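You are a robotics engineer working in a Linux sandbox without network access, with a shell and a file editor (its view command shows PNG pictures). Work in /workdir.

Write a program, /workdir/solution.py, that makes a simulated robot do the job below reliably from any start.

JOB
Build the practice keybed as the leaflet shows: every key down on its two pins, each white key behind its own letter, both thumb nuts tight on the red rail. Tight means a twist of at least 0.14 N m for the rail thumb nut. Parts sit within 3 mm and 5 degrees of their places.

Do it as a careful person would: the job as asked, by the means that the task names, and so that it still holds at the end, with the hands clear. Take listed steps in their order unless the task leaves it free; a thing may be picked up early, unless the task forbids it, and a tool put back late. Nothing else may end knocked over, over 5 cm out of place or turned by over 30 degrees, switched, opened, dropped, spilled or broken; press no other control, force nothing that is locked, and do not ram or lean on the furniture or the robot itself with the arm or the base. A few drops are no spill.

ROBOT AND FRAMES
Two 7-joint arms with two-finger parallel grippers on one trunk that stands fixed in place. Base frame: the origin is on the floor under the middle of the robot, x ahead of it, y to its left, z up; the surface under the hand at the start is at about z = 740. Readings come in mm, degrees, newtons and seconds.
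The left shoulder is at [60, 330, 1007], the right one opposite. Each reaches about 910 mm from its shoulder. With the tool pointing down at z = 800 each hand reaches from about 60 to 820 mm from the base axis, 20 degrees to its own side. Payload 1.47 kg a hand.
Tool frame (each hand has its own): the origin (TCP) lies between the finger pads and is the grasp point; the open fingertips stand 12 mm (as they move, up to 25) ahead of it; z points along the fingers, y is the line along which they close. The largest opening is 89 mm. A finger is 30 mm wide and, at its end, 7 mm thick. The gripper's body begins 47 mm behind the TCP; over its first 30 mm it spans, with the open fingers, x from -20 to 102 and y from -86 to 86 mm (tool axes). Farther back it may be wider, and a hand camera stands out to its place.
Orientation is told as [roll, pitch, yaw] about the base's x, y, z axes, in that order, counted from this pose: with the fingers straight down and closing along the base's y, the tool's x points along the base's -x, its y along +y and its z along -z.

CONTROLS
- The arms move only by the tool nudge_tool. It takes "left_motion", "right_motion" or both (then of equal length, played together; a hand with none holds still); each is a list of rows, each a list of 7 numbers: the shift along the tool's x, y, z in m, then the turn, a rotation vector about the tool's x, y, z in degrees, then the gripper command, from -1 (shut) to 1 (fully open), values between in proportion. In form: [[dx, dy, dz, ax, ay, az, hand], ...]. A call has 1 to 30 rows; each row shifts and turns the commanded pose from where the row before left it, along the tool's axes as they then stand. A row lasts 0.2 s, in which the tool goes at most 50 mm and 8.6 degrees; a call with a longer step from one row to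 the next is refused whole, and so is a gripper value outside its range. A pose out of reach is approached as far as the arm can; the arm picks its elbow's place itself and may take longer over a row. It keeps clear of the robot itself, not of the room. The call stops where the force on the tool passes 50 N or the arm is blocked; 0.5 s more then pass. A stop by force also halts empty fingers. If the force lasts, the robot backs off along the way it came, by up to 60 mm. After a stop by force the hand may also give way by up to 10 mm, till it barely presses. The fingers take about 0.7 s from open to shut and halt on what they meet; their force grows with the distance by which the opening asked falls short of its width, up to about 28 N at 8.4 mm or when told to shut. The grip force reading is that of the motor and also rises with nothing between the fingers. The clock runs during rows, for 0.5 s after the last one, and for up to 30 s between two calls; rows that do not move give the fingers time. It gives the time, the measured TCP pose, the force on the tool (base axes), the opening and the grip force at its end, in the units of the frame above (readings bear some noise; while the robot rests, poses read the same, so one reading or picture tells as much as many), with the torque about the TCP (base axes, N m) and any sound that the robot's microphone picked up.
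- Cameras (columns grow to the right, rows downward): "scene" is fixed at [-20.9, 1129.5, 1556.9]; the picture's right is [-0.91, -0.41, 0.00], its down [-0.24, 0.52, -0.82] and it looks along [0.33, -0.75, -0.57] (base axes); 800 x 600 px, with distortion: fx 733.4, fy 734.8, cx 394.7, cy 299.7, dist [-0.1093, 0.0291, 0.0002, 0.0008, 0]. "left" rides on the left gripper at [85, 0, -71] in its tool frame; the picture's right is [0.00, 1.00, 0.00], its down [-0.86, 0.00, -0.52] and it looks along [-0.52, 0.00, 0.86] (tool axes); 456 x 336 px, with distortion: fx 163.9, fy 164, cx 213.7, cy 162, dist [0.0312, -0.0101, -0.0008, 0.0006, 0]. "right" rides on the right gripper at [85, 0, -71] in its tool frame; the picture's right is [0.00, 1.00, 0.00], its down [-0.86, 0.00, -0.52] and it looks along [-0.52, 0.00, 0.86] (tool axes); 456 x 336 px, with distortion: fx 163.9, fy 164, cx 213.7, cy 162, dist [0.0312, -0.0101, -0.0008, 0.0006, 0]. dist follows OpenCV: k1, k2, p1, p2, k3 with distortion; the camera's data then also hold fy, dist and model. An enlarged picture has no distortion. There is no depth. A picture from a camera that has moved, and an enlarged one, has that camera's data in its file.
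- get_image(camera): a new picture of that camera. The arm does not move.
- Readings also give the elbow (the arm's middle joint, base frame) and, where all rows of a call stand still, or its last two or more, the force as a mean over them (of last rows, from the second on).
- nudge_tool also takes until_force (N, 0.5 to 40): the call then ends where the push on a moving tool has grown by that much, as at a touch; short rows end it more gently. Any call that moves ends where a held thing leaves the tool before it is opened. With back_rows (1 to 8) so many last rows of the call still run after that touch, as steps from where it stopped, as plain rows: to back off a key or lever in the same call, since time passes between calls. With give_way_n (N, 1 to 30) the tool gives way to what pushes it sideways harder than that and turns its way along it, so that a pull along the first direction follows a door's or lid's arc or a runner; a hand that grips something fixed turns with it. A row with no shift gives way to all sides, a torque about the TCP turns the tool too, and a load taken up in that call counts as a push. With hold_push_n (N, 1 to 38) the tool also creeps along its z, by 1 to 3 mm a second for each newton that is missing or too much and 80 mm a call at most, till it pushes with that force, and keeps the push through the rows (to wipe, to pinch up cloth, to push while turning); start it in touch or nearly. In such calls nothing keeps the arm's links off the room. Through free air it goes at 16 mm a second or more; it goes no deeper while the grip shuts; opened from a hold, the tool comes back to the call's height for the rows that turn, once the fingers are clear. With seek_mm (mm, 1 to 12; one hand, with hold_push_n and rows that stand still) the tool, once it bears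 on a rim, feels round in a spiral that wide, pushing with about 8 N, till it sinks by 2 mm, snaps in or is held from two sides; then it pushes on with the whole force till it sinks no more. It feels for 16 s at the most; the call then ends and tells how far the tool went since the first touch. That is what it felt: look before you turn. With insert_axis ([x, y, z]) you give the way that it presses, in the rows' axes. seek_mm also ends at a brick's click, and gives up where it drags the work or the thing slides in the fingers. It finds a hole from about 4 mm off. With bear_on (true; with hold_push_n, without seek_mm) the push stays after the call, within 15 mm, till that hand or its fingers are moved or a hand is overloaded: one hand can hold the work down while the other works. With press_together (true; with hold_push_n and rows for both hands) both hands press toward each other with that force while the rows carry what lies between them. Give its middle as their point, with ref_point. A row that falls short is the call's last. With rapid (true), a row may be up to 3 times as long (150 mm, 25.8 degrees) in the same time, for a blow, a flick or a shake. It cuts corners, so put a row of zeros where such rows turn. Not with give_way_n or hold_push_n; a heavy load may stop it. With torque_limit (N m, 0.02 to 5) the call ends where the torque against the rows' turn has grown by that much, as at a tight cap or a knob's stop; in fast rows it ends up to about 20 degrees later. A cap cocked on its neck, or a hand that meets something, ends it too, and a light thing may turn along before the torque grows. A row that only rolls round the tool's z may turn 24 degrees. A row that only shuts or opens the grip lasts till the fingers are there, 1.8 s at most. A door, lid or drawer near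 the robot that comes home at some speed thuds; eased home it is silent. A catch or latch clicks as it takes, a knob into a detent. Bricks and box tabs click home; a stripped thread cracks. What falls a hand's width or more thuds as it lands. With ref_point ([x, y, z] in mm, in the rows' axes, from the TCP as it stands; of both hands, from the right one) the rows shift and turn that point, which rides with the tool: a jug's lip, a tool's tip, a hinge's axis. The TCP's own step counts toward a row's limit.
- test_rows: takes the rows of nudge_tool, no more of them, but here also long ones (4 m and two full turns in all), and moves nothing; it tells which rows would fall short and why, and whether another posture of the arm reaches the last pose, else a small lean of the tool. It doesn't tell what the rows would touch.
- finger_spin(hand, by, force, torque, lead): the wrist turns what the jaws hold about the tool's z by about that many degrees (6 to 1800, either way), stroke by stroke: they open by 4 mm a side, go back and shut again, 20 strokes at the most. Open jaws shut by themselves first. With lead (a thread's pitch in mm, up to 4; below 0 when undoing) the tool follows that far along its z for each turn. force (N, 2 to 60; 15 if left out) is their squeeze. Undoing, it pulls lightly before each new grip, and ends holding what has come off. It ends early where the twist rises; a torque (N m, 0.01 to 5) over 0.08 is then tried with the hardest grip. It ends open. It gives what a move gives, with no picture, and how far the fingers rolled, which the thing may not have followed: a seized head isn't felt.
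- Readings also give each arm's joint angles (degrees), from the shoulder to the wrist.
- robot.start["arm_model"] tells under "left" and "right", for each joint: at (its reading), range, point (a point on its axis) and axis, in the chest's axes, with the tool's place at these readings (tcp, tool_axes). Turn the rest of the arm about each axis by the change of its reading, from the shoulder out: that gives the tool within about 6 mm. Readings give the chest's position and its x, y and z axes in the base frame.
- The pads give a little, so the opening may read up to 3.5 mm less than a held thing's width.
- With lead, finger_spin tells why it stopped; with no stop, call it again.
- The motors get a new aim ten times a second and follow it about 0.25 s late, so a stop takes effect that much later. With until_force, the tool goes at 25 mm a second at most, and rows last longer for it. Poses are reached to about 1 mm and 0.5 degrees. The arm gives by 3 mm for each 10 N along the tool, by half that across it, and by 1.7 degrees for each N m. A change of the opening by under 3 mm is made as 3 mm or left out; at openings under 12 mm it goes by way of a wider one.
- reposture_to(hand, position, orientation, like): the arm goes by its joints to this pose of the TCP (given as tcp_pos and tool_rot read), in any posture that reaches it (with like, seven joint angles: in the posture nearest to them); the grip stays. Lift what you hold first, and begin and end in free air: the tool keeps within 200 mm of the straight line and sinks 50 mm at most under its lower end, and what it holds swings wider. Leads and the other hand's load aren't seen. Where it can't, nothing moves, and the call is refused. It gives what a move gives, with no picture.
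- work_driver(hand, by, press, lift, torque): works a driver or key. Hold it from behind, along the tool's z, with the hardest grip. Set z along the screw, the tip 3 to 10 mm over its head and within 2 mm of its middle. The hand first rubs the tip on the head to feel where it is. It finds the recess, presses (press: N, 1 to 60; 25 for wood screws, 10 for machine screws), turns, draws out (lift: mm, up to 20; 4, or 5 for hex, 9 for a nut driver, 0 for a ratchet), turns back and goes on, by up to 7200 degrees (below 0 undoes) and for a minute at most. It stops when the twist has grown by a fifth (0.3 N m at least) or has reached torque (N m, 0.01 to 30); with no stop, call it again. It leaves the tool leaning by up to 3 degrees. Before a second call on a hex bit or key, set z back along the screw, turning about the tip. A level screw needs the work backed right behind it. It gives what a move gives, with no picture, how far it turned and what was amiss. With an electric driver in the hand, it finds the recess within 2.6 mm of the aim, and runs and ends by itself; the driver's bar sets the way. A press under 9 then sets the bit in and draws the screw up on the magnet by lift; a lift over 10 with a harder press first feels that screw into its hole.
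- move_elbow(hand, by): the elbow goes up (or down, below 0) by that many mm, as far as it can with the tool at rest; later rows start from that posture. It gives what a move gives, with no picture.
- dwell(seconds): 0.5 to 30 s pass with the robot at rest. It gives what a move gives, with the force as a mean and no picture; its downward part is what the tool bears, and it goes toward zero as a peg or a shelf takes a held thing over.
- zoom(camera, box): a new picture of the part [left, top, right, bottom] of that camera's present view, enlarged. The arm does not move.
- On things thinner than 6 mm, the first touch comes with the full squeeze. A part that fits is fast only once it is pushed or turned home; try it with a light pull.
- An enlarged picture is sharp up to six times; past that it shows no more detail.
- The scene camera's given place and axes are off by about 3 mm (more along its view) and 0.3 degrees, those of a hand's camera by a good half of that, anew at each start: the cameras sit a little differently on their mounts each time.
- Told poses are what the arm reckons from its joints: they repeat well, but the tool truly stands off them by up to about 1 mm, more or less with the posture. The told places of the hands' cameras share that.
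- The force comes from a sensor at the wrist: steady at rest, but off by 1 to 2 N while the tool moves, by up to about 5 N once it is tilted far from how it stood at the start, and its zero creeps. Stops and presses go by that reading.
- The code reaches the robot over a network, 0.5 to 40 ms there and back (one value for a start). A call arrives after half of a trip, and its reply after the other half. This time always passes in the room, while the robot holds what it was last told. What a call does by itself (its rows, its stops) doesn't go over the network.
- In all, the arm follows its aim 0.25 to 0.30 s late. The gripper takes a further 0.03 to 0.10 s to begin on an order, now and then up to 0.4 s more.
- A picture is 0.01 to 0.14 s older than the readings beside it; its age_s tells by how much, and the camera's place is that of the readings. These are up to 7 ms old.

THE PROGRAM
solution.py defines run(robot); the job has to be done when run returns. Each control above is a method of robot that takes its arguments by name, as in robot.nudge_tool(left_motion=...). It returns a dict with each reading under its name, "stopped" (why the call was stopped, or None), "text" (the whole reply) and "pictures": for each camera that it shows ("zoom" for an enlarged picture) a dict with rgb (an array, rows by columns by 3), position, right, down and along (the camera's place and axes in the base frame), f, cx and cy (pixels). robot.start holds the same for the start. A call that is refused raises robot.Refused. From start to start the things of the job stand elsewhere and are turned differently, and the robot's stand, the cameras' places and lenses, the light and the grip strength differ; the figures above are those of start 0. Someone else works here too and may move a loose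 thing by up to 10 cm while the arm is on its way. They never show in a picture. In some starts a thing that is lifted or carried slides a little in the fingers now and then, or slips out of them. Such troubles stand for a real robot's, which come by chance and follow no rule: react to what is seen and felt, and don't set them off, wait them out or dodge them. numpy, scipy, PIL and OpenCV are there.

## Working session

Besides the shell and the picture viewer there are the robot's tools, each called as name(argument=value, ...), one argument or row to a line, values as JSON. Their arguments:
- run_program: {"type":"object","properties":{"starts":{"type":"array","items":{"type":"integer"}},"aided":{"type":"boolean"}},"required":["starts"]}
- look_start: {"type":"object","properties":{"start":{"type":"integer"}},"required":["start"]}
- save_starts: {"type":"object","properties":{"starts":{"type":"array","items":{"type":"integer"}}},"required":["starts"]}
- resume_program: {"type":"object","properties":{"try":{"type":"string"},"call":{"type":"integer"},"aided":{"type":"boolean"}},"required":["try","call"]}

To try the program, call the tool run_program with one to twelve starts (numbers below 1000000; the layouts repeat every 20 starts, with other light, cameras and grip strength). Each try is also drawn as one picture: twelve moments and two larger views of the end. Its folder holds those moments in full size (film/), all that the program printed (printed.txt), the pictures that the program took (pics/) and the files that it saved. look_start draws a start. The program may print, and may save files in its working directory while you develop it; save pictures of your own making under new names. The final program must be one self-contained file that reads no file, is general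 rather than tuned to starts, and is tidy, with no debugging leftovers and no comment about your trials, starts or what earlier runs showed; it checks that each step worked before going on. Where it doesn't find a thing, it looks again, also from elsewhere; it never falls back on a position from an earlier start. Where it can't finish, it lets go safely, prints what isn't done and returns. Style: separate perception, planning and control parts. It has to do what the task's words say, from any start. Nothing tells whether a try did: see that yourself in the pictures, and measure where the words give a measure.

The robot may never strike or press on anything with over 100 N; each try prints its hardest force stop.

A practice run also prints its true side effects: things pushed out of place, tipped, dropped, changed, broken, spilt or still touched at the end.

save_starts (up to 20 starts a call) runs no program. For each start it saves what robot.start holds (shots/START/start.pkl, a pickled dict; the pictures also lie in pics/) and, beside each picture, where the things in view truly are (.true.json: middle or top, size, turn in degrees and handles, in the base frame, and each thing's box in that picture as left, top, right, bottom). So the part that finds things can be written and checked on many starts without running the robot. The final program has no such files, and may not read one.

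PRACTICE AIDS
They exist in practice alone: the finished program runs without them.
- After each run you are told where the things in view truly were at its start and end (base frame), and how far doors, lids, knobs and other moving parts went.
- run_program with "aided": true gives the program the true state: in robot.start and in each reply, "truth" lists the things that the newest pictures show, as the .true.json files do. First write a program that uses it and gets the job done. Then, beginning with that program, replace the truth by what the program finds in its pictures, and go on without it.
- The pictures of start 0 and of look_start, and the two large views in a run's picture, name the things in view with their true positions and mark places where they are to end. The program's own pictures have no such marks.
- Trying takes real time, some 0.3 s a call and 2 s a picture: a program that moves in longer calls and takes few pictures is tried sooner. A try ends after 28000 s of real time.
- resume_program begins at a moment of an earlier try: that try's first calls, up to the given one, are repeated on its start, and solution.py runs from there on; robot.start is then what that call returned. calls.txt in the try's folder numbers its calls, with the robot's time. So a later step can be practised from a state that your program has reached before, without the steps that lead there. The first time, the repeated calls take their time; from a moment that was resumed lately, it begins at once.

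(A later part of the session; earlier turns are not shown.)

```bash
cd /workdir; cat src/10_geometry.py src/20_parts.py
```

```text
"""Builds the practice keybed: white keys, sharps, cheek blocks, red rail and thumb nuts.

Lengths are in mm and angles in degrees. Poses are 4x4 matrices. A part's own axes have x along
its length (toward the rear of the keybed), z up and the origin in the middle of its underside.
A hand's axes have the origin at the TCP, z back along the fingers and the camera on the -x side.
"""
from dataclasses import dataclass
from itertools import pairwise, product

import cv2
import numpy as np
from scipy.ndimage import maximum_filter1d, minimum_filter1d
from scipy.spatial import Delaunay
from scipy.spatial.transform import Rotation


# ======================================================================================
# Geometry
# ======================================================================================

def pose(x=0.0, y=0.0, z=0.0, yaw=0.0, pitch=0.0, roll=0.0):
    matrix = np.eye(4)
    matrix[:3, :3] = Rotation.from_euler("xyz", [roll, pitch, yaw], degrees=True).as_matrix()
    matrix[:3, 3] = x, y, z
    return matrix


def inverse(matrix):
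    return np.linalg.inv(matrix)


def carry(matrix, points):
    return np.asarray(points, float) @ matrix[:3, :3].T + matrix[:3, 3]


def shifted(matrix, x=0.0, y=0.0, z=0.0):
    """The same pose, moved along the base's axes."""
    return pose(x, y, z) @ matrix


def at_height(matrix, z):
    return shifted(matrix, z=z - matrix[2, 3])


def heading(matrix):
    return np.degrees(np.arctan2(matrix[1, 0], matrix[0, 0]))


def tilt(matrix):
    return np.degrees(np.arccos(np.clip(matrix[2, 2], -1, 1)))


def levelled(matrix):
    return pose(*matrix[:3, 3], yaw=heading(matrix))


def twist_pose(twist):
    """The pose for a shift and a rotation vector."""
    matrix = np.eye(4)
    matrix[:3, :3] = Rotation.from_rotvec(twist[3:], degrees=True).as_matrix()
    matrix[:3, 3] = twist[:3]
    return matrix


def twist_between(first, second):
    """The shift and rotation vector, in the first pose's axes, that lead to the second."""
    step = inverse(first) @ second
    return np.r_[step[:3, 3], Rotation.from_matrix(step[:3, :3]).as_rotvec(degrees=True)]


def distance(first, second):
    return np.linalg.norm(first[:3, 3] - second[:3, 3])


def angle(first, second):
    return np.linalg.norm(twist_between(first, second)[3:])


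def unit(vectors):
    return vectors / np.maximum(np.linalg.norm(vectors, axis=-1, keepdims=True), 1e-9)


class Solid:
    """A union of boxes, each with a pose and half its size."""

    def __init__(self, poses=(), halves=()):
        self.poses = np.reshape(poses, (-1, 4, 4))
        self.halves = np.reshape(halves, (-1, 3))

    @classmethod
    def box(cls, x, y, z):
        bounds = np.array([x, y, z], float)
        return cls([pose(*bounds.mean(axis=1))], [np.ptp(bounds, axis=1) / 2])

    def __add__(self, other):
        return Solid(np.r_[self.poses, other.poses], np.r_[self.halves, other.halves])

    def placed(self, matrix):
        return Solid(matrix @ self.poses, self.halves)

    def _local(self, points):
        return (points[None] - self.poses[:, None, :3, 3]) @ self.poses[:, :3, :3]

    def points(self, step=np.inf):
        """The boxes' corners, and points that fill them this far apart."""
        grids = [list(product(*(np.linspace(-h, h, int(2 * h / step) + 2) for h in half)))
                 for half in self.halves]
        return np.vstack([carry(matrix, grid) for matrix, grid in zip(self.poses, grids)])

    def gaps(self, points):
        """The distance of each point from the solid; below zero if it is inside."""
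        beyond = np.abs(self._local(points)) - self.halves[:, None]
        gaps = np.linalg.norm(np.maximum(beyond, 0), axis=2) + np.minimum(beyond.max(axis=2), 0)
        return gaps.min(axis=0, initial=np.inf)

    def gap(self, points):
        return self.gaps(points).min(initial=np.inf)

    def hides(self, eye, points):
        """Which of the points cannot be seen from the eye."""
        start = self._local(eye[None])
        ray = self._local(points) - start + 1e-9
        half = self.halves[:, None] - 0.2
        near, far = (-half - start) / ray, (half - start) / ray
        enter, leave = np.minimum(near, far).max(axis=2), np.maximum(near, far).min(axis=2)
        return ((enter < leave) & (enter < 1) & (leave > 0)).any(axis=0)


# ======================================================================================
# The things: their shapes, and their seats as the leaflet shows them
# ======================================================================================

# Paints: a stretch of chroma (log red/green, log green/blue), its width, and log lightness.
PAINTS = {
    "ivory": ((0.02, 0.04), (0.08, 0.21), 0.075, (4.55, 9.0)),
    "wood": ((0.12, 0.32), (0.25, 0.60), 0.07, (3.5, 9.0)),
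    "black": ((0.04, 0.12), (0.19, 0.24), 0.075, (0.0, 4.85)),
    "brown": ((0.24, 0.24), (0.43, 0.52), 0.07, (0.0, 4.95)),
    "brass": ((0.10, 0.60), (0.50, 1.60), 0.17, (3.6, 9.0)),
    "red": ((0.62, 0.16), (1.35, 0.31), 0.16, (0.0, 9.0)),
    "orange": ((0.42, 0.58), (0.67, 1.25), 0.14, (3.8, 9.0)),
    "yellow": ((0.13, 0.75), (0.22, 1.80), 0.13, (3.9, 9.0)),
    "green": ((-0.22, 0.45), (-0.75, 0.90), 0.15, (0.0, 9.0)),
    "teal": ((-0.38, 0.14), (-1.00, 0.16), 0.15, (0.0, 9.0)),
    "blue": ((-0.07, -0.24), (-0.35, -0.75), 0.14, (0.0, 9.0)),
    "purple": ((0.32, -0.22), (0.68, -0.60), 0.15, (0.0, 9.0)),
    "rubber": ((0.00, 0.00), (0.01, 0.01), 0.40, (0.0, 3.9)),
}
PAINT_NAMES = [*PAINTS, "hole"]
MAT_CHROMA = np.array([-0.05, 0.0])


class Shape:
    """Marks along the borders of a thing's faces, and the solid that it fills.

    A mark holds its point, the border's direction, the face's normal and the way across the face.
    """

    def __init__(self, marks=(), paints=(), solid=None):
        self.marks = np.reshape(marks, (-1, 4, 3))
        self.paints = np.array(paints, int)
        self.solid = solid or Solid()

    def __add__(self, other):
        return Shape(np.r_[self.marks, other.marks], np.r_[self.paints, other.paints],
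                     self.solid + other.solid)

    def without(self, x, z=None):
        """The shape without the marks of the borders that run across it at this place."""
        point = self.marks[:, 0]
        kept = ~np.isclose(point[:, 0], x)
        if z is not None:
            kept |= ~np.isclose(point[:, 2], z)
        return Shape(self.marks[kept], self.paints[kept], self.solid)

    def placed(self, matrix):
        marks = self.marks @ matrix[:3, :3].T
        marks[:, 0] += matrix[:3, 3]
        return Shape(marks, self.paints, self.solid.placed(matrix))


def face(corners, paint):
    """A flat face; its corners run anticlockwise as seen from outside."""
    starts = np.array(corners, float)
    sides = np.roll(starts, -1, axis=0) - starts
    normal = unit(np.cross(starts, sides).sum(axis=0))
    marks = []
    for start, side in zip(starts, sides):
        length = np.linalg.norm(side)
        if length < 1.5:
            continue
        along = side / length
        inward = np.cross(normal, along)
        count = int(2.4 * np.sqrt(length))
        for point in start + np.outer(np.linspace(0, 1, count + 2)[1:-1], side):
            share = (point - starts) @ along / (sides @ along + 1e-9)
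            across = (starts + share[:, None] * sides - point) @ inward
            depth = across[(share >= 0) & (share <= 1) & (across > 0.1)].min()
            marks.append([point, along, normal, inward * depth])
    return Shape(marks, [PAINT_NAMES.index(paint)] * len(marks))


def spokes(radius):
    turns = np.linspace(0, 2 * np.pi, max(12, int(radius * 2.5)), endpoint=False)
    return np.c_[np.cos(turns), np.sin(turns), 0 * turns]


def disc(centre, radius, paint, band=None, facing=1):
    """A round face that looks up or down; its paint reaches in from the rim by the band."""
    outward = spokes(radius)
    normal = np.tile([0.0, 0.0, facing], (len(outward), 1))
    marks = [centre + radius * outward, np.cross(normal, outward), normal,
             -outward * (band or 2 * radius)]
    return Shape(np.stack(marks, axis=1), [PAINT_NAMES.index(paint)] * len(outward))


def hoop(radius, border, other, paint):
    """One border of a round wall that reaches from that height to the other."""
    outward = spokes(radius)
    across = np.tile([0.0, 0.0, other - border], (len(outward), 1))
    marks = [radius * outward + (0, 0, border), np.cross(unit(across), outward), outward, across]
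    return Shape(np.stack(marks, axis=1), [PAINT_NAMES.index(paint)] * len(outward))


def cylinder(radius, z):
    plank = Solid.box(np.array([-0.92, 0.92]) * radius, np.array([-0.38, 0.38]) * radius, z)
    return Shape(solid=sum((plank.placed(pose(yaw=22.5 + 45 * i)) for i in range(4)), Solid()))


def rectangle(x, y):
    return [(x[0], y[0]), (x[1], y[0]), (x[1], y[1]), (x[0], y[1])]


def lid(outline, z, paint):
    return face([(*corner, z) for corner in outline], paint)


def walls(outline, z, paint):
    ends = zip(outline, outline[1:] + outline[:1])
    return sum((face([(*a, z[0]), (*b, z[0]), (*b, z[1]), (*a, z[1])], paint)
                for a, b in ends if np.hypot(a[0] - b[0], a[1] - b[1]) > 1.5), Shape())


def filled(x, y, z):
    return Shape(solid=Solid.box(x, y, z))


def cuboid(x, y, z, paint):
    outline = rectangle(x, y)
    return (lid(outline, z[1], paint) + walls(outline, z, paint) + lid(outline[::-1], z[0], paint)
            + filled(x, y, z))


def pin_slot(x, y):
    outline = rectangle((x - 3.3, x + 3.3), (y - 2.15, y + 2.15))
    return lid(outline, KEY_HEIGHT, "hole") + lid(outline[::-1], 0, "hole")


def bores(spacing, radius, height):
    return sum((disc((x, 0, z), radius, "hole", facing=1 if z else -1)
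                for x in (-spacing, spacing) for z in (0, height)), Shape())


KEY_PITCH, KEY_GAP, KEY_HEIGHT = 23.5, 1.2, 18.0
BOARD_TOP, FELT_TOP, KEY_SEAT = 17.0, 23.0, 24.0
FRONT_PIN_TOP, REAR_PIN_TOP, STUD_TOP = 33.5, 48.0, 73.0
STUD_X, STUD_Y = 68.5, 108.5
FELT_X = -39.5, 2.6, STUD_X
BLOCK_HEIGHT, RAIL_HEIGHT, NUT_HEIGHT = 34.0, 12.0, 14.0
THREAD_PITCH, THREAD_LENGTH = 1.0, 6.0
FINGERTIP, FINGER_BREADTH, FULL_OPENING = 25.0, 31.0, 88.8
NOTES = [("low C", "red"), ("D", "orange"), ("E", "yellow"), ("F", "green"),
         ("G", "teal"), ("A", "blue"), ("B", "purple"), ("high C", "red")]
# The thirteen tails: five share the width of C to E, seven that of F to B, and high C has its own.
TAIL_BORDERS = KEY_PITCH * np.r_[np.linspace(4, 1, 6), np.linspace(1, -3, 8)[1:], -4]
WHITE_TAILS, SHARP_TAILS = (0, 2, 4, 5, 7, 9, 11, 12), (1, 3, 6, 8, 10)


def note_y(index):
    return (3.5 - index) * KEY_PITCH


def tail_span(index):
    return TAIL_BORDERS[index + 1] + KEY_GAP / 2, TAIL_BORDERS[index] - KEY_GAP / 2


def white_key_shape(tail, colour):
    head, (right, left), z = (KEY_PITCH - KEY_GAP) / 2, tail, (0, KEY_HEIGHT)

    def outline(end):
        right_notch = [(-24, -head), (-24, right)] if right > 1 - head else []
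        left_notch = [(-24, left), (-24, head)] if left < head - 1 else []
        return [(-70, -head), *right_notch, (end, right), (end, left), *left_notch, (-70, head)]

    veneer = (lid(outline(42), z[1], "ivory")
              + walls(outline(42), (z[1] - 2.2, z[1]), "ivory").without(-70).without(42)
              + walls(rectangle((-70, -68), (-head, head)), z, "ivory").without(-68))
    return (veneer + lid(rectangle((42, 70), tail), z[1], "wood")
            + walls(outline(70), z, "wood").without(-70)
            + lid(outline(70)[::-1], 0, "wood") + pin_slot(58, np.mean(tail))
            + disc((-56, 0, z[1]), 8.5, colour, band=4) + disc((-39, 0, z[1]), 3.45, colour)
            + filled((-70, -24), (-head, head), z) + filled((-25, 70), tail, z))


def sharp_shape():
    width, z, top = (-6.1, 6.1), (0, KEY_HEIGHT), 28.7
    base = rectangle((-46, 46), width)
    foot = [(*corner, z[1]) for corner in rectangle((-45, 18), (-5.9, 5.9))]
    crown = [(*corner, top) for corner in rectangle((-41.3, 17.8), (-5.7, 5.7))]
    cap = sum((face([foot[i - 1], foot[i], crown[i], crown[i - 1]], "black") for i in range(4)),
              face(crown, "black"))
    return (cap.without(-41.3) + walls(base, z, "wood").without(-46, z[1])
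            + lid(rectangle((18, 46), width), z[1], "wood")
            + lid(base[::-1], 0, "wood") + pin_slot(34.1, 0)
            + filled((-46, 46), width, z) + filled((-41.3, 17.8), (-5.7, 5.7), (17, top)))


def nut_shape():
    """A knurled wheel on a short boss."""
    wheel, boss, under, top = 11.4, 7.5, 4.0, NUT_HEIGHT
    return (disc((0, 0, top), wheel, "brass", band=8) + disc((0, 0, top), 3.35, "hole")
            + disc((0, 0, under), wheel, "brass", band=4, facing=-1)
            + disc((0, 0, 0), boss, "brass", band=4, facing=-1) + disc((0, 0, 0), 3.35, "hole", facing=-1)
            + hoop(wheel, top, under, "brass") + hoop(wheel, under, top, "brass")
            + hoop(boss, 0, under, "brass") + cylinder(wheel, (under, top)) + cylinder(boss, (0, under)))


def frame_shape():
    board = rectangle((-83.3, 83.3), (-123.4, 123.4))
    shape = lid(board, BOARD_TOP, "wood") + filled((-84, 84), (-124, 124), (0, BOARD_TOP))
    shape += lid(rectangle((-82, -62), (-94, 94)), BOARD_TOP + 0.4, "ivory")
    for index, (_, colour) in enumerate(NOTES):
        shape += disc((-72, note_y(index), BOARD_TOP + 0.4), 8.55, colour, band=4)
    for x, half in zip(FELT_X, (9.8, 9.7, 10.2)):
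        span = (x - half, x + half), (-93.8, 93.8)
        shape += lid(rectangle(*span), FELT_TOP, "red") + filled(*span, (0, FELT_TOP))
    for y in (-STUD_Y, STUD_Y):
        shape += filled((STUD_X - 3, STUD_X + 3), (y - 3, y + 3), (0, STUD_TOP))
    return shape


def pins_solid():
    tails = [np.mean(tail_span(slot)) for slot in range(len(TAIL_BORDERS) - 1)]
    pins = ([(FELT_X[0], note_y(index), FRONT_PIN_TOP) for index in range(len(NOTES))]
            + [(FELT_X[1], tails[slot], FRONT_PIN_TOP) for slot in SHARP_TAILS]
            + [(FELT_X[2], y, REAR_PIN_TOP) for y in tails])
    return sum((Solid.box((x - 1.6, x + 1.6), (y - 1.6, y + 1.6), (FELT_TOP, top))
                for x, y, top in pins), Solid())


def leaflet_shape():
    sheet = face([(0, 210, 0), (0, -210, 0), (0, -210, 297), (0, 210, 297)], "ivory")
    return (sheet + filled((0, 30), (-210, 210), (0, 297))).placed(pose(z=2, pitch=27))


@dataclass(eq=False)
class Hold:
    """A grip on a part."""
    place: np.ndarray    # the hand's pose in the part's axes
    width: float         # between the fingers


@dataclass(eq=False)
class Kind:
    """A kind of part, and where the fingers hold it to seat it."""
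    name: str
    shape: Shape
    grip_x: float
    depth: float         # how far the fingertips reach down from the top
    period: float = 360  # the turn about its upright after which it looks the same
    count: int = 1
    rolls: tuple = (0, 30, 90, 180, 270, 330)    # the ways in which it may come to lie

    def __post_init__(self):
        self.points = self.shape.solid.points(step=5)
        self.length = np.ptp(self.points[:, 0])

    def resting(self, roll):
        """Its pose when it lies at this roll, on and about the origin."""
        _, y, z = carry(pose(roll=roll), self.points).T
        return pose(0, -(y.max() + y.min()) / 2, -z.min(), roll=roll)

    def hold(self, roll=0, x=None, yaw=0, shallow=False):
        """A grip from above while it lies at this roll; a shallow one needs less room beside it."""
        x, rest = self.grip_x if x is None else x, self.resting(roll)
        points = carry(rest, self.points)
        _, y, z = points[np.abs(points[:, 0] - x) < FINGER_BREADTH / 2].T
        tips = max(z.max() - min(self.depth, 7.5 if shallow else np.inf), 2.5)
        y = y[z > tips]
        hand = pose(x, (y.max() + y.min()) / 2, tips + FINGERTIP, yaw=yaw)
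        return Hold(inverse(rest) @ hand, np.ptp(y))

    def alike(self, place):
        """The poses that cannot be told from this one."""
        return [place @ pose(yaw=yaw) for yaw in range(0, 360, max(self.period, 45))]


@dataclass(eq=False)
class Step:
    """One part of the build, with its seat in the frame's axes."""
    name: str
    kind: Kind
    seat: np.ndarray
    lead: float          # how far above the seat the part meets its first pin or stud
    floor: float         # the height on the frame down to which there is room for the fingertips


SHARP = Kind("sharp", sharp_shape(), -4, 14.0, count=5)
BLOCK = Kind("cheek block", cuboid((-69.7, 69.7), (-12.8, 12.8), (0, BLOCK_HEIGHT), "brown")
             + bores(58, 3.9, BLOCK_HEIGHT), 0, 12.0, period=180, count=2, rolls=(0, 30, 90))
RAIL = Kind("rail", cuboid((-120.8, 120.8), (-10.0, 10.0), (0, RAIL_HEIGHT), "red")
            + bores(STUD_Y, 3.6, RAIL_HEIGHT), -15, 9.5, period=180, rolls=(0, 30, 90))
NUT = Kind("thumb nut", nut_shape(), 0, 10.5, period=15, count=2, rolls=(0, 46, 90, 180))
FRAME, PINS, LEAFLET = frame_shape(), pins_solid(), leaflet_shape()


def build_steps():
    steps, key_lead, key_top = [], REAR_PIN_TOP - KEY_SEAT, KEY_SEAT + KEY_HEIGHT
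    for index, ((note, colour), slot) in enumerate(zip(NOTES, WHITE_TAILS)):
        shape = white_key_shape(np.array(tail_span(slot)) - note_y(index), colour)
        # A key whose tail abuts the one before is held by its top: a finger lands on that one.
        depth, floor = (7.0, key_top - 1) if slot - 1 in WHITE_TAILS else (13.0, FRONT_PIN_TOP + 1.8)
        steps.append(Step(f"{note} key", Kind(f"{note} key", shape, -4, depth),
                          pose(10.5, note_y(index), KEY_SEAT), key_lead, floor))
    steps += [Step(f"{note} sharp", SHARP, pose(34.5, np.mean(tail_span(slot)), KEY_SEAT),
                   key_lead, key_top + 1) for note, slot in zip("CDFGA", SHARP_TAILS)]
    sides = (("left", STUD_Y), ("right", -STUD_Y))
    rail_z, nut_z = BOARD_TOP + BLOCK_HEIGHT, BOARD_TOP + BLOCK_HEIGHT + RAIL_HEIGHT
    steps += [Step(f"{side} cheek block", BLOCK, pose(10.5, y, BOARD_TOP),
                   STUD_TOP - BOARD_TOP, key_top + 2) for side, y in sides]
    steps.append(Step("rail", RAIL, pose(STUD_X, 0, rail_z, yaw=90), STUD_TOP - rail_z, rail_z + 2.2))
    steps += [Step(f"{side} thumb nut", NUT, pose(STUD_X, y, nut_z), STUD_TOP - nut_z,
                   nut_z + THREAD_LENGTH + 2) for side, y in sides]
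    return steps


STEPS = build_steps()
KINDS = list(dict.fromkeys(step.kind for step in STEPS))


def open_fingers_shape():
    """The pads and the near flanks of the fully open fingers, in the hand's axes."""
    x, y = FINGER_BREADTH / 2, FULL_OPENING / 2
    left = (face([(-x, y, -11), (x, y, -11), (x, y, 23), (-x, y, 23)], "rubber")
            + face([(-x, y + 6.6, -9.5), (-x, y, -9.5), (-x, y, 1), (-x, y + 6.6, 1)], "rubber"))
    mirrored = left.marks * (1, -1, 1) * np.array([[1], [-1], [1], [1]])
    return left + Shape(mirrored, left.paints)


def gripper_solid(opening):
    """The fingers, their links, the gripper's body and the wrist, in the hand's axes."""
    inner = opening / 2
    finger = (Solid.box((-16, 16), (inner, inner + 7), (-FINGERTIP, 16))
              + Solid.box((-16, 16), (inner + 7, inner + 13.5), (-16, 16))
              + Solid.box((-18, 18), (inner + 2, inner + 22), (14, 32))
              + Solid.box((-18, 18), (inner + 4, 52 + 0.75 * inner), (32, 50)))
    return (finger + finger.placed(pose(yaw=180))
            + Solid.box((-27, 27), (-52, 52), (47, 150))
            + Solid.box((27, 56), (-25, 25), (82, 120))
            + Solid.box((-50, 50), (-50, 50), (150, 280)))


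def hand_solid(opening):
    """The gripper with its camera."""
    return Solid.box((-112, -27), (-25, 25), (73, 110)) + gripper_solid(opening)
```

```bash
cd /workdir; sed -n 1,330p src/30_perception.py
```

```text
# ======================================================================================
# Perception
# ======================================================================================

def chroma_and_light(rgb, blur):
    red, green, blue = cv2.split(np.log(cv2.GaussianBlur(rgb.astype(np.float32), (0, 0), blur) + 8))
    return np.stack([red - green, green - blue]), (red + green + blue) / 3


def colour_cast(rgb):
    """How far the mat's colour in this picture is from its true one; None without a mat."""
    chroma, light = chroma_and_light(rgb, 1.5)
    chroma, centre = chroma[:, (light > 4.0) & (light < 5.1)].T, MAT_CHROMA
    for radius in (0.11, 0.09, 0.07, 0.06):
        near = chroma[np.linalg.norm(chroma - centre, axis=1) < radius]
        if len(near) < 0.05 * light.size:
            return None
        centre = np.median(near, axis=0)
    return centre - MAT_CHROMA


class View:
    """A pinhole picture with its camera's place, and what stands between it and the room."""

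    def __init__(self, rgb, valid, eye, axes, focal, centre, own_hand, cast):
        self.rgb = rgb.astype(np.float32)
        self.valid = cv2.erode(valid.astype(np.uint8), np.ones((7, 7)), borderValue=0)
        self.eye, self.axes, self.focal, self.centre = eye, axes, focal, centre
        self.own_hand = own_hand
        self._chroma, self._light = chroma_and_light(rgb, 0.7)
        if cast is not None:
            self._chroma -= cast[:, None, None]
        self._paints = {}

    def project(self, points):
        local = (points - self.eye) @ self.axes.T
        return self.centre + self.focal * local[..., :2] / np.maximum(local[..., 2:], 1e-3)

    @staticmethod
    def sample(image, pixels):
        grid = np.clip(pixels, -9, 9999).astype(np.float32).reshape(len(pixels), -1, 2)
        values = cv2.remap(image, grid, None, cv2.INTER_LINEAR)
        return values.reshape(pixels.shape[:-1] + image.shape[2:])

    def shows(self, points):
        return self.sample(self.valid, self.project(points)) > 0

    def paint(self, index):
        """For each pixel, from 0 to 1, how well it fits that paint."""
        if index not in self._paints:
            self._paints[index] = (self._match(PAINT_NAMES[index]) * self.valid).astype(np.float32)
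        return self._paints[index]

    def _match(self, name):
        if name == "hole":
            around = cv2.morphologyEx(self._light, cv2.MORPH_CLOSE, np.ones((25, 25)))
            return (np.clip((around - self._light - 0.15) / 0.25, 0, 1)
                    * np.clip((4.9 - self._light) / 0.4, 0, 1))
        (u0, v0), (u1, v1), width, (darkest, lightest) = PAINTS[name]
        u, v, du, dv = self._chroma[0] - u0, self._chroma[1] - v0, u1 - u0, v1 - v0
        share = np.clip((u * du + v * dv) / (du * du + dv * dv), 0, 1)
        miss = ((u - share * du) ** 2 + (v - share * dv) ** 2) / width ** 2
        miss += (np.maximum(np.maximum(darkest - self._light, self._light - lightest), 0) / 0.2) ** 2
        match = 1 / (1 + miss * miss)
        if name == "brass":
            return np.maximum(match, np.clip((self._light - 5.3) / 0.12, 0, 1))
        return match


class Camera:
    """A hand's camera. Windows are [left, top, right, bottom] in tangents from its axis."""

    def __init__(self, robot, side):
        self.robot, self.side = robot, side
        self.cast, self.offset = None, np.zeros(3)
        lens = (robot.start.get("pictures") or {}).get(side)
        lens = lens or robot.get_image(camera=side)["pictures"][side]
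        self.size = np.array(lens["rgb"].shape[1::-1], float)
        self.focal, self.middle = lens["f"], np.array([lens["cx"], lens["cy"]])
        self.distortion = [*lens.get("dist", (0, 0))[1::-1], 1]

    def _tiles(self, low, high, zoom):
        tile, half = self.size / self.focal / zoom, self.size / zoom / 2
        counts = np.maximum(1, np.ceil(((high - low) / tile - 0.1) / 0.92)).astype(int)
        rows = [np.linspace(a + 0.48 * t, b - 0.48 * t, n) if n > 1 else [(a + b) / 2]
                for a, b, t, n in zip(low, high, tile, counts)]
        for aim in np.array(list(product(*rows))):
            pixel = self.middle + self.focal * aim * np.polyval(self.distortion, aim @ aim)
            pixel = np.clip(pixel, half, self.size - half)
            box = [int(round(edge)) for edge in (*(pixel - half), *(pixel + half))]
            yield self.robot.zoom(camera=self.side, box=box)["pictures"]["zoom"]

    def view(self, window, zoom, own_hand):
        """Joins enlarged pictures into one view of the window."""
        low = np.maximum(window[:2], -self.middle / self.focal)
        high = np.minimum(window[2:], (self.size - self.middle) / self.focal)
        focal = self.focal * zoom
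        canvas = tuple(((high - low) * focal).astype(int))
        total, weight, places = 0.0, 0.0, []
        for picture in self._tiles(low, high, zoom):
            scale, centre = focal / picture["f"], np.array([picture["cx"], picture["cy"]])
            warp = np.c_[np.eye(2) * scale, -low * focal - scale * centre]
            ramps = [np.minimum(np.minimum(np.arange(n), np.arange(n)[::-1]), 12)
                     for n in picture["rgb"].shape[:2]]
            feather = cv2.warpAffine(np.outer(*ramps).astype(np.float32), warp, canvas)
            total += feather[..., None] * cv2.warpAffine(
                picture["rgb"].astype(np.float32), warp, canvas,
                flags=cv2.INTER_CUBIC, borderMode=cv2.BORDER_REPLICATE)
            weight += feather
            places.append([picture[key] for key in ("position", "right", "down", "along")])
        eye, *axes = np.mean(places, axis=0)
        rgb = np.clip(total / np.maximum(weight, 1e-6)[..., None], 0, 255)
        if self.cast is None:
            self.cast = colour_cast(rgb)
        return View(rgb, weight > 0, eye + self.offset @ axes, np.array(axes), focal, -low * focal,
                    own_hand, self.cast)

    def calibrate(self, hand):
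        """Finds how the camera sits on its mount from the open fingers; False if they don't show."""
        view = self.view((-0.65, -0.1, 0.65, 0.7), 2.1, Solid())
        fingers = fit([view], open_fingers_shape(), hand, (3, 3, 3, 0.1, 0.1, 0.1))
        if fingers.quality > POSSIBLE:
            self.offset += view.axes @ (hand - fingers.place)[:3, 3]
        return fingers.quality > POSSIBLE


class Outline:
    """The marks of a shape that a view shows at a pose, and the evidence for borders near them."""

    STEP = 0.5

    def __init__(self, view, shape, place, cover, reach, limit=700):
        self.view = view
        marks = shape.placed(place).marks
        point, _, normal, across = marks.transpose(1, 0, 2)
        frontal = (normal * unit(view.eye - point)).sum(axis=1)
        chosen = np.flatnonzero((frontal > 0.12) & view.shows(point))
        self.shown = len(chosen) / max((frontal > 0.12).sum(), 1)
        if len(chosen) > 3 * limit:
            chosen = chosen[np.linspace(0, len(chosen) - 1, 3 * limit).astype(int)]
        point, along, normal, across = marks[chosen].transpose(1, 0, 2)
        pixel = view.project(point)
        tangent = unit(view.project(point + 0.1 * along) - pixel)
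        inward = np.c_[tangent[:, 1], -tangent[:, 0]]
        breadth = ((view.project(point + across) - pixel) * inward).sum(axis=1)

        def hidden(solid):
            return (solid.hides(view.eye, point + 0.1 * normal)
                    | solid.hides(view.eye, point + 0.1 * normal + 1.5 * unit(across)))

        exposed = (breadth > 2.5) & ~hidden(view.own_hand + shape.solid.placed(place))
        seen = exposed & ~hidden(cover)
        self.count = seen.sum()
        if not self.count:
            return
        self.shown *= min(1.0, 2 * self.count / exposed.sum())
        self.paints, self.frontal = shape.paints[chosen][seen], frontal[chosen][seen]
        self.groups = 2 * self.paints + (np.abs(shape.marks[chosen][seen, 1, 0]) < 0.7)
        self.offsets = np.arange(-reach, reach + 0.1, self.STEP)
        self._read(pixel[seen], inward[seen], tangent[seen], breadth[seen])
        self._linearise(shape.marks[chosen][seen, 0], place, pixel[seen], inward[seen])

    def _read(self, pixel, inward, tangent, breadth):
        view = self.view
        line = pixel[:, None] + self.offsets[:, None] * inward[:, None]

        def colours(offset):
            return sum(view.sample(view.rgb, line + offset * inward[:, None] + aside * tangent[:, None])
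                       for aside in (-1, 0, 1)) / 3

        inner, outer = colours(0.75), colours(-0.75)
        self.slope = np.linalg.norm(inner - outer, axis=2)
        contrast = self.slope / (np.linalg.norm(inner + outer, axis=2) / 2 + 30)
        step = (np.clip(breadth / 2, 1.5, 3)[:, None] * inward)[:, None]
        self.inside, outside = np.zeros((2, *contrast.shape))
        for paint in np.unique(self.paints):
            rows = self.paints == paint
            self.inside[rows] = view.sample(view.paint(paint), (line + step)[rows])
            outside[rows] = view.sample(view.paint(paint), (line - step)[rows])
        peak = self.slope >= maximum_filter1d(self.slope, 5, axis=1)
        peak[:, [0, -1]] = False
        peak &= view.sample(view.valid, line) > 0
        self.evidence = (peak * contrast ** 2 / (contrast ** 2 + 0.07 ** 2)
                         * (0.1 + 0.9 * self.inside) * (1 - 0.5 * outside))

    def _linearise(self, local, place, pixel, inward):
        """How far each mark moves across its border for each part of a twist."""
        moves = [self.view.project(carry(place @ twist_pose(axis * 0.01), local)) - pixel
                 for axis in np.eye(6)]
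        self.jacobian = np.stack([(move * inward).sum(axis=1) for move in moves], axis=1) / 0.01

    def borders(self):
        """The offset of the likeliest border at each mark, and its evidence."""
        rows = np.arange(self.count)
        nearness = 1 / (1 + (self.offsets / self.offsets[-1]) ** 2)
        best = np.clip((self.evidence * nearness).argmax(axis=1), 1, len(self.offsets) - 2)
        before, peak, after = (self.slope[rows, best + k] for k in (-1, 0, 1))
        fraction = np.clip((before - after) / (2 * (before - 2 * peak + after) - 1e-6), -0.5, 0.5)
        return self.offsets[best] + self.STEP * fraction, self.evidence[rows, best]


@dataclass
class Fit:
    place: np.ndarray
    quality: float = 0.0   # from 0 to 1: how well paints and borders agree with the pictures
    shown: float = 0.0     # the share of its marks within a picture; less if most of them are covered


def outlines(views, shape, place, cover, reach):
    found = (Outline(view, shape, place, cover, reach) for view in views)
    return [outline for outline in found if outline.count >= 8]


def rough_twist(found, spread):
    """Draws twists from a narrowing cloud, for the one that lays most marks on borders."""
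    jacobian = np.vstack([outline.jacobian for outline in found])
    groups = np.concatenate([outline.groups for outline in found])
    weights = 1 / np.sqrt(np.bincount(groups)[groups])
    evidence = np.vstack([outline.evidence for outline in found]) * weights[:, None] / weights.sum()
    stride = len(groups) // 300 + 1
    jacobian, evidence = jacobian[::stride], evidence[::stride] * stride
    rows, middle = np.arange(len(evidence)), evidence.shape[1] // 2
    draws = np.random.default_rng(0).standard_normal((500, 6))
    draws[0] = 0
    mean, root = np.zeros(6), np.diag(spread)
    for blur in (5, 4, 3, 2.5, 2, 1.5, 1):
        span = int(blur / Outline.STEP) * 2
        table = np.max([np.roll(evidence, k, axis=1) * (1 - abs(k) / (span + 1))
                        for k in range(-span, span + 1)], axis=0)
        table[:, [0, -1]] = 0
        twists = mean + draws @ root.T
        cells = np.rint(twists @ jacobian.T / Outline.STEP).astype(int) + middle
        scores = table[rows, np.clip(cells, 0, 2 * middle)].sum(axis=1)
        elite = twists[np.argsort(0.004 * ((twists / spread) ** 2).sum(axis=1) - scores)[:30]]
        mean = elite[0]
        root = np.linalg.cholesky(1.3 * np.cov(elite.T) + np.diag((0.03 * spread) ** 2))
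    return mean


def fine_twist(found, drift, spread):
    """Robust least squares of the borders' offsets, held near the expected pose by the spread."""
    jacobian = np.vstack([outline.jacobian for outline in found])
    offset, evidence = np.hstack([outline.borders() for outline in found])
    twist, prior = np.zeros(6), 1 / spread ** 2
    for scale in (2.0, 1.2, 0.8, 0.6, 0.5):
        weight = evidence / (1 + ((offset - jacobian @ twist) / scale) ** 2) ** 2
        twist = np.linalg.solve(jacobian.T * weight @ jacobian + np.diag(prior),
                                jacobian.T @ (weight * offset) - prior * drift)
    return twist


def judge(found):
    """The agreement of paints and borders; each paint has a say, lengthwise and crosswise."""
    groups = np.concatenate([outline.groups for outline in found])
    support = []
    for outline in found:
        near = np.abs(outline.offsets) <= 1.1
        support.append(0.7 * np.minimum(1, 1.6 * outline.evidence[:, near].max(axis=1))
                       + 0.3 * outline.inside[:, near].mean(axis=1))
    weights = np.concatenate([outline.frontal for outline in found]) ** 2
    totals = np.bincount(groups, weights)
    means = np.bincount(groups, weights * np.concatenate(support)) / (totals + 1e-9)
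    return np.exp(np.average(np.log(means + 0.01), weights=np.minimum(totals, 25)))


def fit(views, shape, expected, spread, cover=Solid()):
    """Finds a shape near its expected pose; the spread is along and about the shape's own axes."""
    spread = np.array(spread, float)
    found = outlines(views, shape, expected, cover, 1)
    if not found:
        return Fit(expected)
    blur = max(np.percentile(np.linalg.norm(o.jacobian * spread, axis=1), 80) for o in found)
    found = outlines(views, shape, expected, cover, int(np.clip(2.5 * blur, 6, 45)))
    place = expected @ twist_pose(rough_twist(found, spread))
    for reach in (5, 3, 2):
        found = outlines(views, shape, place, cover, reach)
        if not found:
            return Fit(expected)
        place = place @ twist_pose(fine_twist(found, twist_between(expected, place), spread))
    found = outlines(views, shape, place, cover, 2)
    if not found:
        return Fit(expected)
    return Fit(place, judge(found), max(outline.shown for outline in found))


class Scanner:
    """Slides the upward faces of a shape over a view, at every turn, to propose where it lies."""

    CELL, RANGE, MARGIN = 2.5, 380.0, 64

    def __init__(self, view, level):
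        self.view, self.level, self._layers = view, level, {}
        cells = np.arange(-self.RANGE, self.RANGE + 1, self.CELL)
        ahead = view.eye + view.axes[2] * 0.4 * (view.eye[2] - level)
        grid = np.stack(np.meshgrid(ahead[0] + cells, ahead[1] + cells, level, indexing="ij"), -1)[:, :, 0]
        x, y, height, width = np.array(cv2.boundingRect(view.shows(grid).astype(np.uint8)))[[1, 0, 3, 2]]
        self.grid = grid[x:x + height, y:y + width]

    def _layer(self, paint, z, inside):
        key = paint, z, inside
        if key not in self._layers:
            layer = self.view.sample(self.view.paint(paint), self.view.project(self.grid + (0, 0, z)))
            if inside:
                layer = (layer + cv2.dilate(layer, np.ones((3, 3)))) / 2
            padding = (self.MARGIN + 1, self.MARGIN + 1), (0, self.MARGIN)
            self._layers[key] = np.pad(layer, padding).ravel()
        return self._layers[key]

    def _probes(self, shape):
        """Points that should show a face's paint, and points beside the face that should not."""
        upward = shape.marks[:, 2, 2] > 0.65
        paints = np.unique(shape.paints[upward])
        for paint in paints:
            marks = shape.marks[upward & (shape.paints == paint)]
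            marks = marks[np.linspace(0, len(marks), min(len(marks) // 6 + 3, 16),
                                      endpoint=False).astype(int)]
            for point, _, _, across in marks:
                depth = np.linalg.norm(across)
                for offset, sign in ((min(depth / 2, 5), 1.0), (-5, -0.6)):
                    weight = 1000 * sign / len(marks) / len(paints)
                    layer = self._layer(paint, round(point[2]), sign > 0)
                    yield (point + across / depth * offset)[:2], (layer * weight).astype(np.int16)

    def proposals(self, shape, period, count):
        """The best few poses, each with its score."""
        if not self.grid.size:
            return []
        points, layers = zip(*self._probes(shape))
```

```bash
cd /workdir; sed -n 331,640p src/30_perception.py
```

```text
        rows, columns = self.grid.shape[:2]
        stride = columns + self.MARGIN
        best, turn = np.zeros((2, rows * stride), np.int16)
        for yaw in range(0, int(period), 3):
            total = np.zeros_like(best)
            cells = np.rint(np.array(points) @ pose(yaw=yaw)[:2, :2].T / self.CELL).astype(int)
            for start, layer in zip((cells[:, 0] + self.MARGIN + 1) * stride + cells[:, 1], layers):
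                total += layer[start:start + total.size]
            turn[total > best] = yaw
            np.maximum(best, total, out=best)
        best, turn = (values.reshape(rows, stride)[:, :columns].copy() for values in (best, turn))
        places, least = [], max(350, 0.6 * best.max())
        while len(places) < count and best.max() > least:
            i, j = np.unravel_index(best.argmax(), best.shape)
            places.append((best[i, j], pose(*self.grid[i, j], yaw=turn[i, j])))
            cv2.circle(best, (int(j), int(i)), 4, 0, -1)
        return places


FLAT, RAISED, ASKEW = (3, 3, 0.6, 0.2, 0.2), (3, 3, 2.5, 1.5, 1, 2), (5, 5, 7, 9, 7, 4)
POSSIBLE, LIKELY, PLAIN, SURE, CERTAIN = 0.42, 0.52, 0.6, 0.66, 0.88


@dataclass(eq=False)
class Item:
    """A loose part as it was last seen."""
    kind: Kind
    place: np.ndarray
    trust: float

    @property
    def solid(self):
        return self.kind.shape.solid.placed(self.place)

    @property
    def roll(self):
        """The quarter turn about its length that it lies at."""
        return 90 * round(np.degrees(np.arctan2(self.place[2, 1], self.place[2, 2])) / 90) % 360

    def overlaps(self, solid):
        core = Solid(self.solid.poses, 0.4 * self.solid.halves)
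        return solid.gap(core.points(step=10)) < -1

    def covers(self, solid, eye):
        """Whether most of it lies in line with the solid, as seen from the eye."""
        return solid.hides(eye, eye + 2 * (carry(self.place, self.kind.points[::5]) - eye)).mean() > 0.75


def better(*fits):
    return max(fits, key=lambda found: found.quality)


def fit_loosely(views, shape, place, spread, cover):
    found = fit(views, shape, place, spread, cover)
    return fit(views, shape, found.place, np.array(spread) / 2, cover)


def fit_either(view, shape, usual, unusual, cover=Solid(), margin=0.06):
    """Fits a shape for two cases, each a pose and a spread; the second has to be clearly better."""
    first = fit([view], shape, *usual, cover)
    if first.quality < CERTAIN:
        second = fit_loosely([view], shape, *unusual, cover)
        if second.quality > first.quality + margin:
            return second
    return first


def distinct(items, eye=None):
    """The items without those that share their room, or their line of sight, with a more trusted one."""
    kept = []
    for item in sorted(items, key=lambda item: -item.trust):
        if not any(item.overlaps(other.solid) or other.overlaps(item.solid)
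                   or (eye is not None and item.covers(other.solid, eye)) for other in kept):
            kept.append(item)
    return kept


def propose(view, kinds, levels, fallen=False):
    """Guesses at parts of these kinds at one of these heights; the likeliest first."""
    guesses = []
    for level in levels:
        scanner = Scanner(view, level)
        for kind in kinds:
            for roll in kind.rolls if fallen else (0,):
                rest, period = kind.resting(roll), 360 if roll % 180 else kind.period
                found = scanner.proposals(kind.shape.placed(rest), period, 3 * kind.count)
                guesses += [Item(kind, place @ rest, score) for score, place in found]
    return sorted(guesses, key=lambda guess: -guess.trust)


def detect_frame(view, shape, level):
    """The likeliest fit of the frame, with what is built on it, anywhere in the view."""
    proposals = Scanner(view, level).proposals(shape, 360, 3)
    fits = [fit([view], shape, place, (4, 4, 5, 0.3, 0.3, 2)) for _, place in proposals]
    return max(fits, key=lambda found: found.quality * found.shown, default=Fit(pose()))


def find_held(view, kind, hand, expected):
    """Fits a part in the hand, where it sits as expected or else has slid and pitched."""
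    pads = hand @ pose(z=kind.depth / 2 - FINGERTIP)
    inside = inverse(pads) @ expected
    found = fit_either(view, kind.shape.placed(inside), (pads, (0.8, 0.7, 0.5, 0.3, 0.15, 0.3)),
                       (pads, (5, 0.7, 4, 0.3, 6, 0.3)), margin=0.12 if kind is NUT else 0.06)
    return Fit(found.place @ inside, found.quality)


def displacement(kind, first, second):
    """How far apart any point of a part is between two poses."""
    return min(np.linalg.norm(carry(place, kind.points) - carry(second, kind.points), axis=1).max()
               for place in kind.alike(first))


class Scene:
    """What has been seen on the bench."""

    TABLE, MAT = 740.0, 12.0

    def __init__(self):
        self.frame, self.leaflet = None, Solid()
        self.built = []   # the steps that are done
        self.loose = []   # the parts that are still to be fitted
        self.mat = None   # the region that is known to be mat

    @property
    def level(self):
        return self.TABLE + self.MAT if self.frame is None else self.frame[2, 3]

    @property
    def assembly(self):
        return sum((step.kind.shape.placed(step.seat) for step in self.built), FRAME)

    @property
    def fixed(self):
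        """The solid of the frame with all that is built on it."""
        return Solid() if self.frame is None else self.assembly.solid.placed(self.frame)

    def seat(self, step):
        return self.frame @ step.seat

    def miss(self, step, item):
        """How far a part is from the step's seat."""
        return displacement(step.kind, item.place, self.seat(step))

    def height(self, step, place):
        """How far a pose is above the step's seat."""
        return (inverse(self.seat(step)) @ place)[2, 3]

    def standing(self, without=None):
        pins = Solid() if self.frame is None else PINS.placed(self.frame)
        return sum((item.solid for item in self.loose if item is not without), self.fixed + pins)

    def is_sunk(self, item):
        """Whether a part at this pose would reach into the mat or the table."""
        points = carry(item.place, item.kind.points)
        on_mat = self.mat is not None and (self.mat.find_simplex(points[:, :2]) >= 0).all()
        return points[:, 2].min() < self.level - 5 - (0 if on_mat else self.MAT)

    def is_borne(self, item):
        """Whether a part at this pose would rest on the bench or on something that stands there."""
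        points = carry(item.place, item.kind.points)
        return points[:, 2].min() < self.level + 6 or self.standing(without=item).gap(points) < 6

    def is_on_stud(self, item):
        """Whether it is a nut that may have caught a stud's thread."""
        return any(item.kind is step.kind is NUT and self.miss(step, item) < step.lead for step in STEPS)

    def items(self, kind):
        return [item for item in self.loose if item.kind is kind]

    def wanted(self, kind):
        return kind.count - sum(step.kind is kind for step in self.built)

    def missing(self):
        return [kind for kind in KINDS
                if sum(item.trust > SURE for item in self.items(kind)) < self.wanted(kind)]

    def next_items(self, kind):
        """The parts of that kind to choose from: first those that lie on top of something."""
        astray = [item for item in self.items(kind) if item.trust > PLAIN
                  and carry(item.place, kind.points)[:, 2].max() > self.level + 44]
        return astray or self.items(kind)

    def neighbours(self, items):
        """The other loose parts that lie close against one of these."""
        return [other for other in self.loose if other not in items and any(
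            item.solid.gap(carry(other.place, other.kind.points)) < 15 for item in items)]

    def find_frame(self, view, cover=Solid()):
        """Updates the frame's pose; False if the view doesn't show it well."""
        found = Fit(pose())
        if self.frame is not None:
            found = fit([view], self.assembly, levelled(self.frame), (2, 2, 2, 0.2, 0.2, 0.7), cover)
        if found.quality < POSSIBLE:
            found = detect_frame(view, self.assembly, self.level)
        if found.quality < POSSIBLE or found.shown < 0.2:
            return False
        self.frame = found.place
        return True

    def find_leaflet(self, views):
        """Fits the leaflet, which stands close behind the frame."""
        behind = levelled(self.frame) @ pose(x=131)
        found = fit(views, LEAFLET, behind, (20, 25, 1, 0.3, 1.5, 4))
        found = fit(views, LEAFLET, found.place, (4, 6, 1, 0.3, 1.5, 1))
        self.leaflet = LEAFLET.solid.placed(found.place if found.quality > LIKELY else behind)

    def examine(self, views, kind, place, cover):
        """Fits a loose part near a pose: as lying flat on the mat, or else askew on something."""
        rest, eye = kind.resting(Item(kind, place, 0).roll), views[0].eye
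        shape, start = kind.shape.placed(rest), place @ inverse(rest)

        def fit_flat(near):
            sight = near[:3, 3] - eye
            flat = pose(*eye + sight * (self.level - eye[2]) / sight[2], yaw=heading(near))
            return fit(views, shape, flat, (*FLAT, max(2, 280 / kind.length)), cover)

        best = fit_flat(start)
        if best.quality < CERTAIN:
            askew = better(fit(views, shape, start, RAISED, cover),
                           fit_loosely(views, shape, start, ASKEW, cover))
            if askew.quality > max(best.quality, POSSIBLE):
                best = better(best, fit_flat(askew.place))
            if askew.quality > best.quality + 0.11 and not self.is_sunk(Item(kind, askew.place @ rest, 0)):
                best = askew
        return Item(kind, best.place @ rest, best.quality * min(1.0, 0.4 + 0.7 * best.shown))

    def detect(self, views, guesses):
        """The parts that are really there, of those guessed at."""
        items, cover = [], self.fixed + self.leaflet
        for guess in guesses:
            if not guess.overlaps(sum((item.solid for item in items if item.trust > 0.8), cover)):
                items.append(self.examine(views, guess.kind, guess.place, cover))
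        return distinct(item for item in items if item.trust > LIKELY and not item.overlaps(cover))

    def admit(self, found):
        ranked = distinct([*self.loose, *found])
        self.loose = [item for kind in KINDS for item in
                      [item for item in ranked if item.kind is kind][:self.wanted(kind)]]

    def find_parts(self, view, kinds):
        """Adds the parts of these kinds that stand upright on the mat."""
        guesses = propose(view, kinds, [self.level])
        self.admit(filter(self.is_borne, self.detect([view], guesses)))

    def strays(self, views, kind, hints=()):
        """What may be a fallen part of that kind, on any side and at any height; the likeliest first."""
        eye = views[0].eye
        seats = {step: Item(kind, self.seat(step), 0) for step in STEPS if step.kind is kind}
        known = [item for item in self.items(kind) if item.trust > SURE]
        known += [seats.pop(step) for step in self.built if step in seats]

        def new(items):
            return [item for item in items if not item.overlaps(self.fixed)
                    and not any(item.covers(other.solid, eye) for other in known)]

        def credible(item):
            return item.trust > SURE and (self.is_borne(item) or len(views) > 1 and item.trust > 0.75)

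        levels = self.level + np.array([0, -self.MAT, 20, 40])
        guesses = new(propose(views[0], [kind], levels, fallen=True))[:60]
        found = self.detect(views, [*hints, *guesses, *seats.values()])
        found = distinct(filter(credible, new(found)), eye)
        return [item for item in distinct(self.loose + found) if item in found]

    def note_mat(self):
        """Takes all that lies between the frame and the flat parts round it to be mat."""
        points = [carry(self.frame, FRAME.solid.points())]
        for item in self.loose:
            if item.trust > SURE and tilt(item.place) < 1 and abs(item.place[2, 3] - self.level) < 3:
                end = np.array([item.kind.length / 2 - 5, 0, 0])
                points.append(carry(item.place, [end, -end]))
        self.mat = Delaunay(np.vstack(points)[:, :2])

    def refresh(self, view, item, either_way_up=False):
        """Updates a loose part, or forgets it if it isn't there."""
        cover = self.standing(without=item)
        places = [item.place, item.place @ item.kind.resting(180)] if either_way_up else [item.place]
        seen = max((self.examine([view], item.kind, place, cover) for place in places),
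                   key=lambda seen: seen.trust)
        item.place, item.trust = seen.place, seen.trust
        if seen.trust < PLAIN:
            self.loose.remove(item)
        return seen.trust >= PLAIN

    def review(self, view):
        """Updates all the loose parts that lie in plain sight."""
        for item in list(self.loose):
            points = carry(item.place, item.kind.points[::7])
            if (view.shows(points) & ~view.own_hand.hides(view.eye, points)).all():
                self.refresh(view, item)

    def find_seated(self, view, step):
        """The part of this step as it sits on the frame."""
        others = sum((done.kind.shape.solid.placed(done.seat)
                      for done in self.built if done is not step), FRAME.solid).placed(self.frame)
        seat = self.seat(step)
        found = fit_either(view, step.kind.shape, (seat, (1, 1, 0.5, 0.3, 0.2, 0.7)),
                           (seat @ pose(z=6), (2, 2, 7, 3, 7, 2)), others)
        return Item(step.kind, found.place, found.quality)
```

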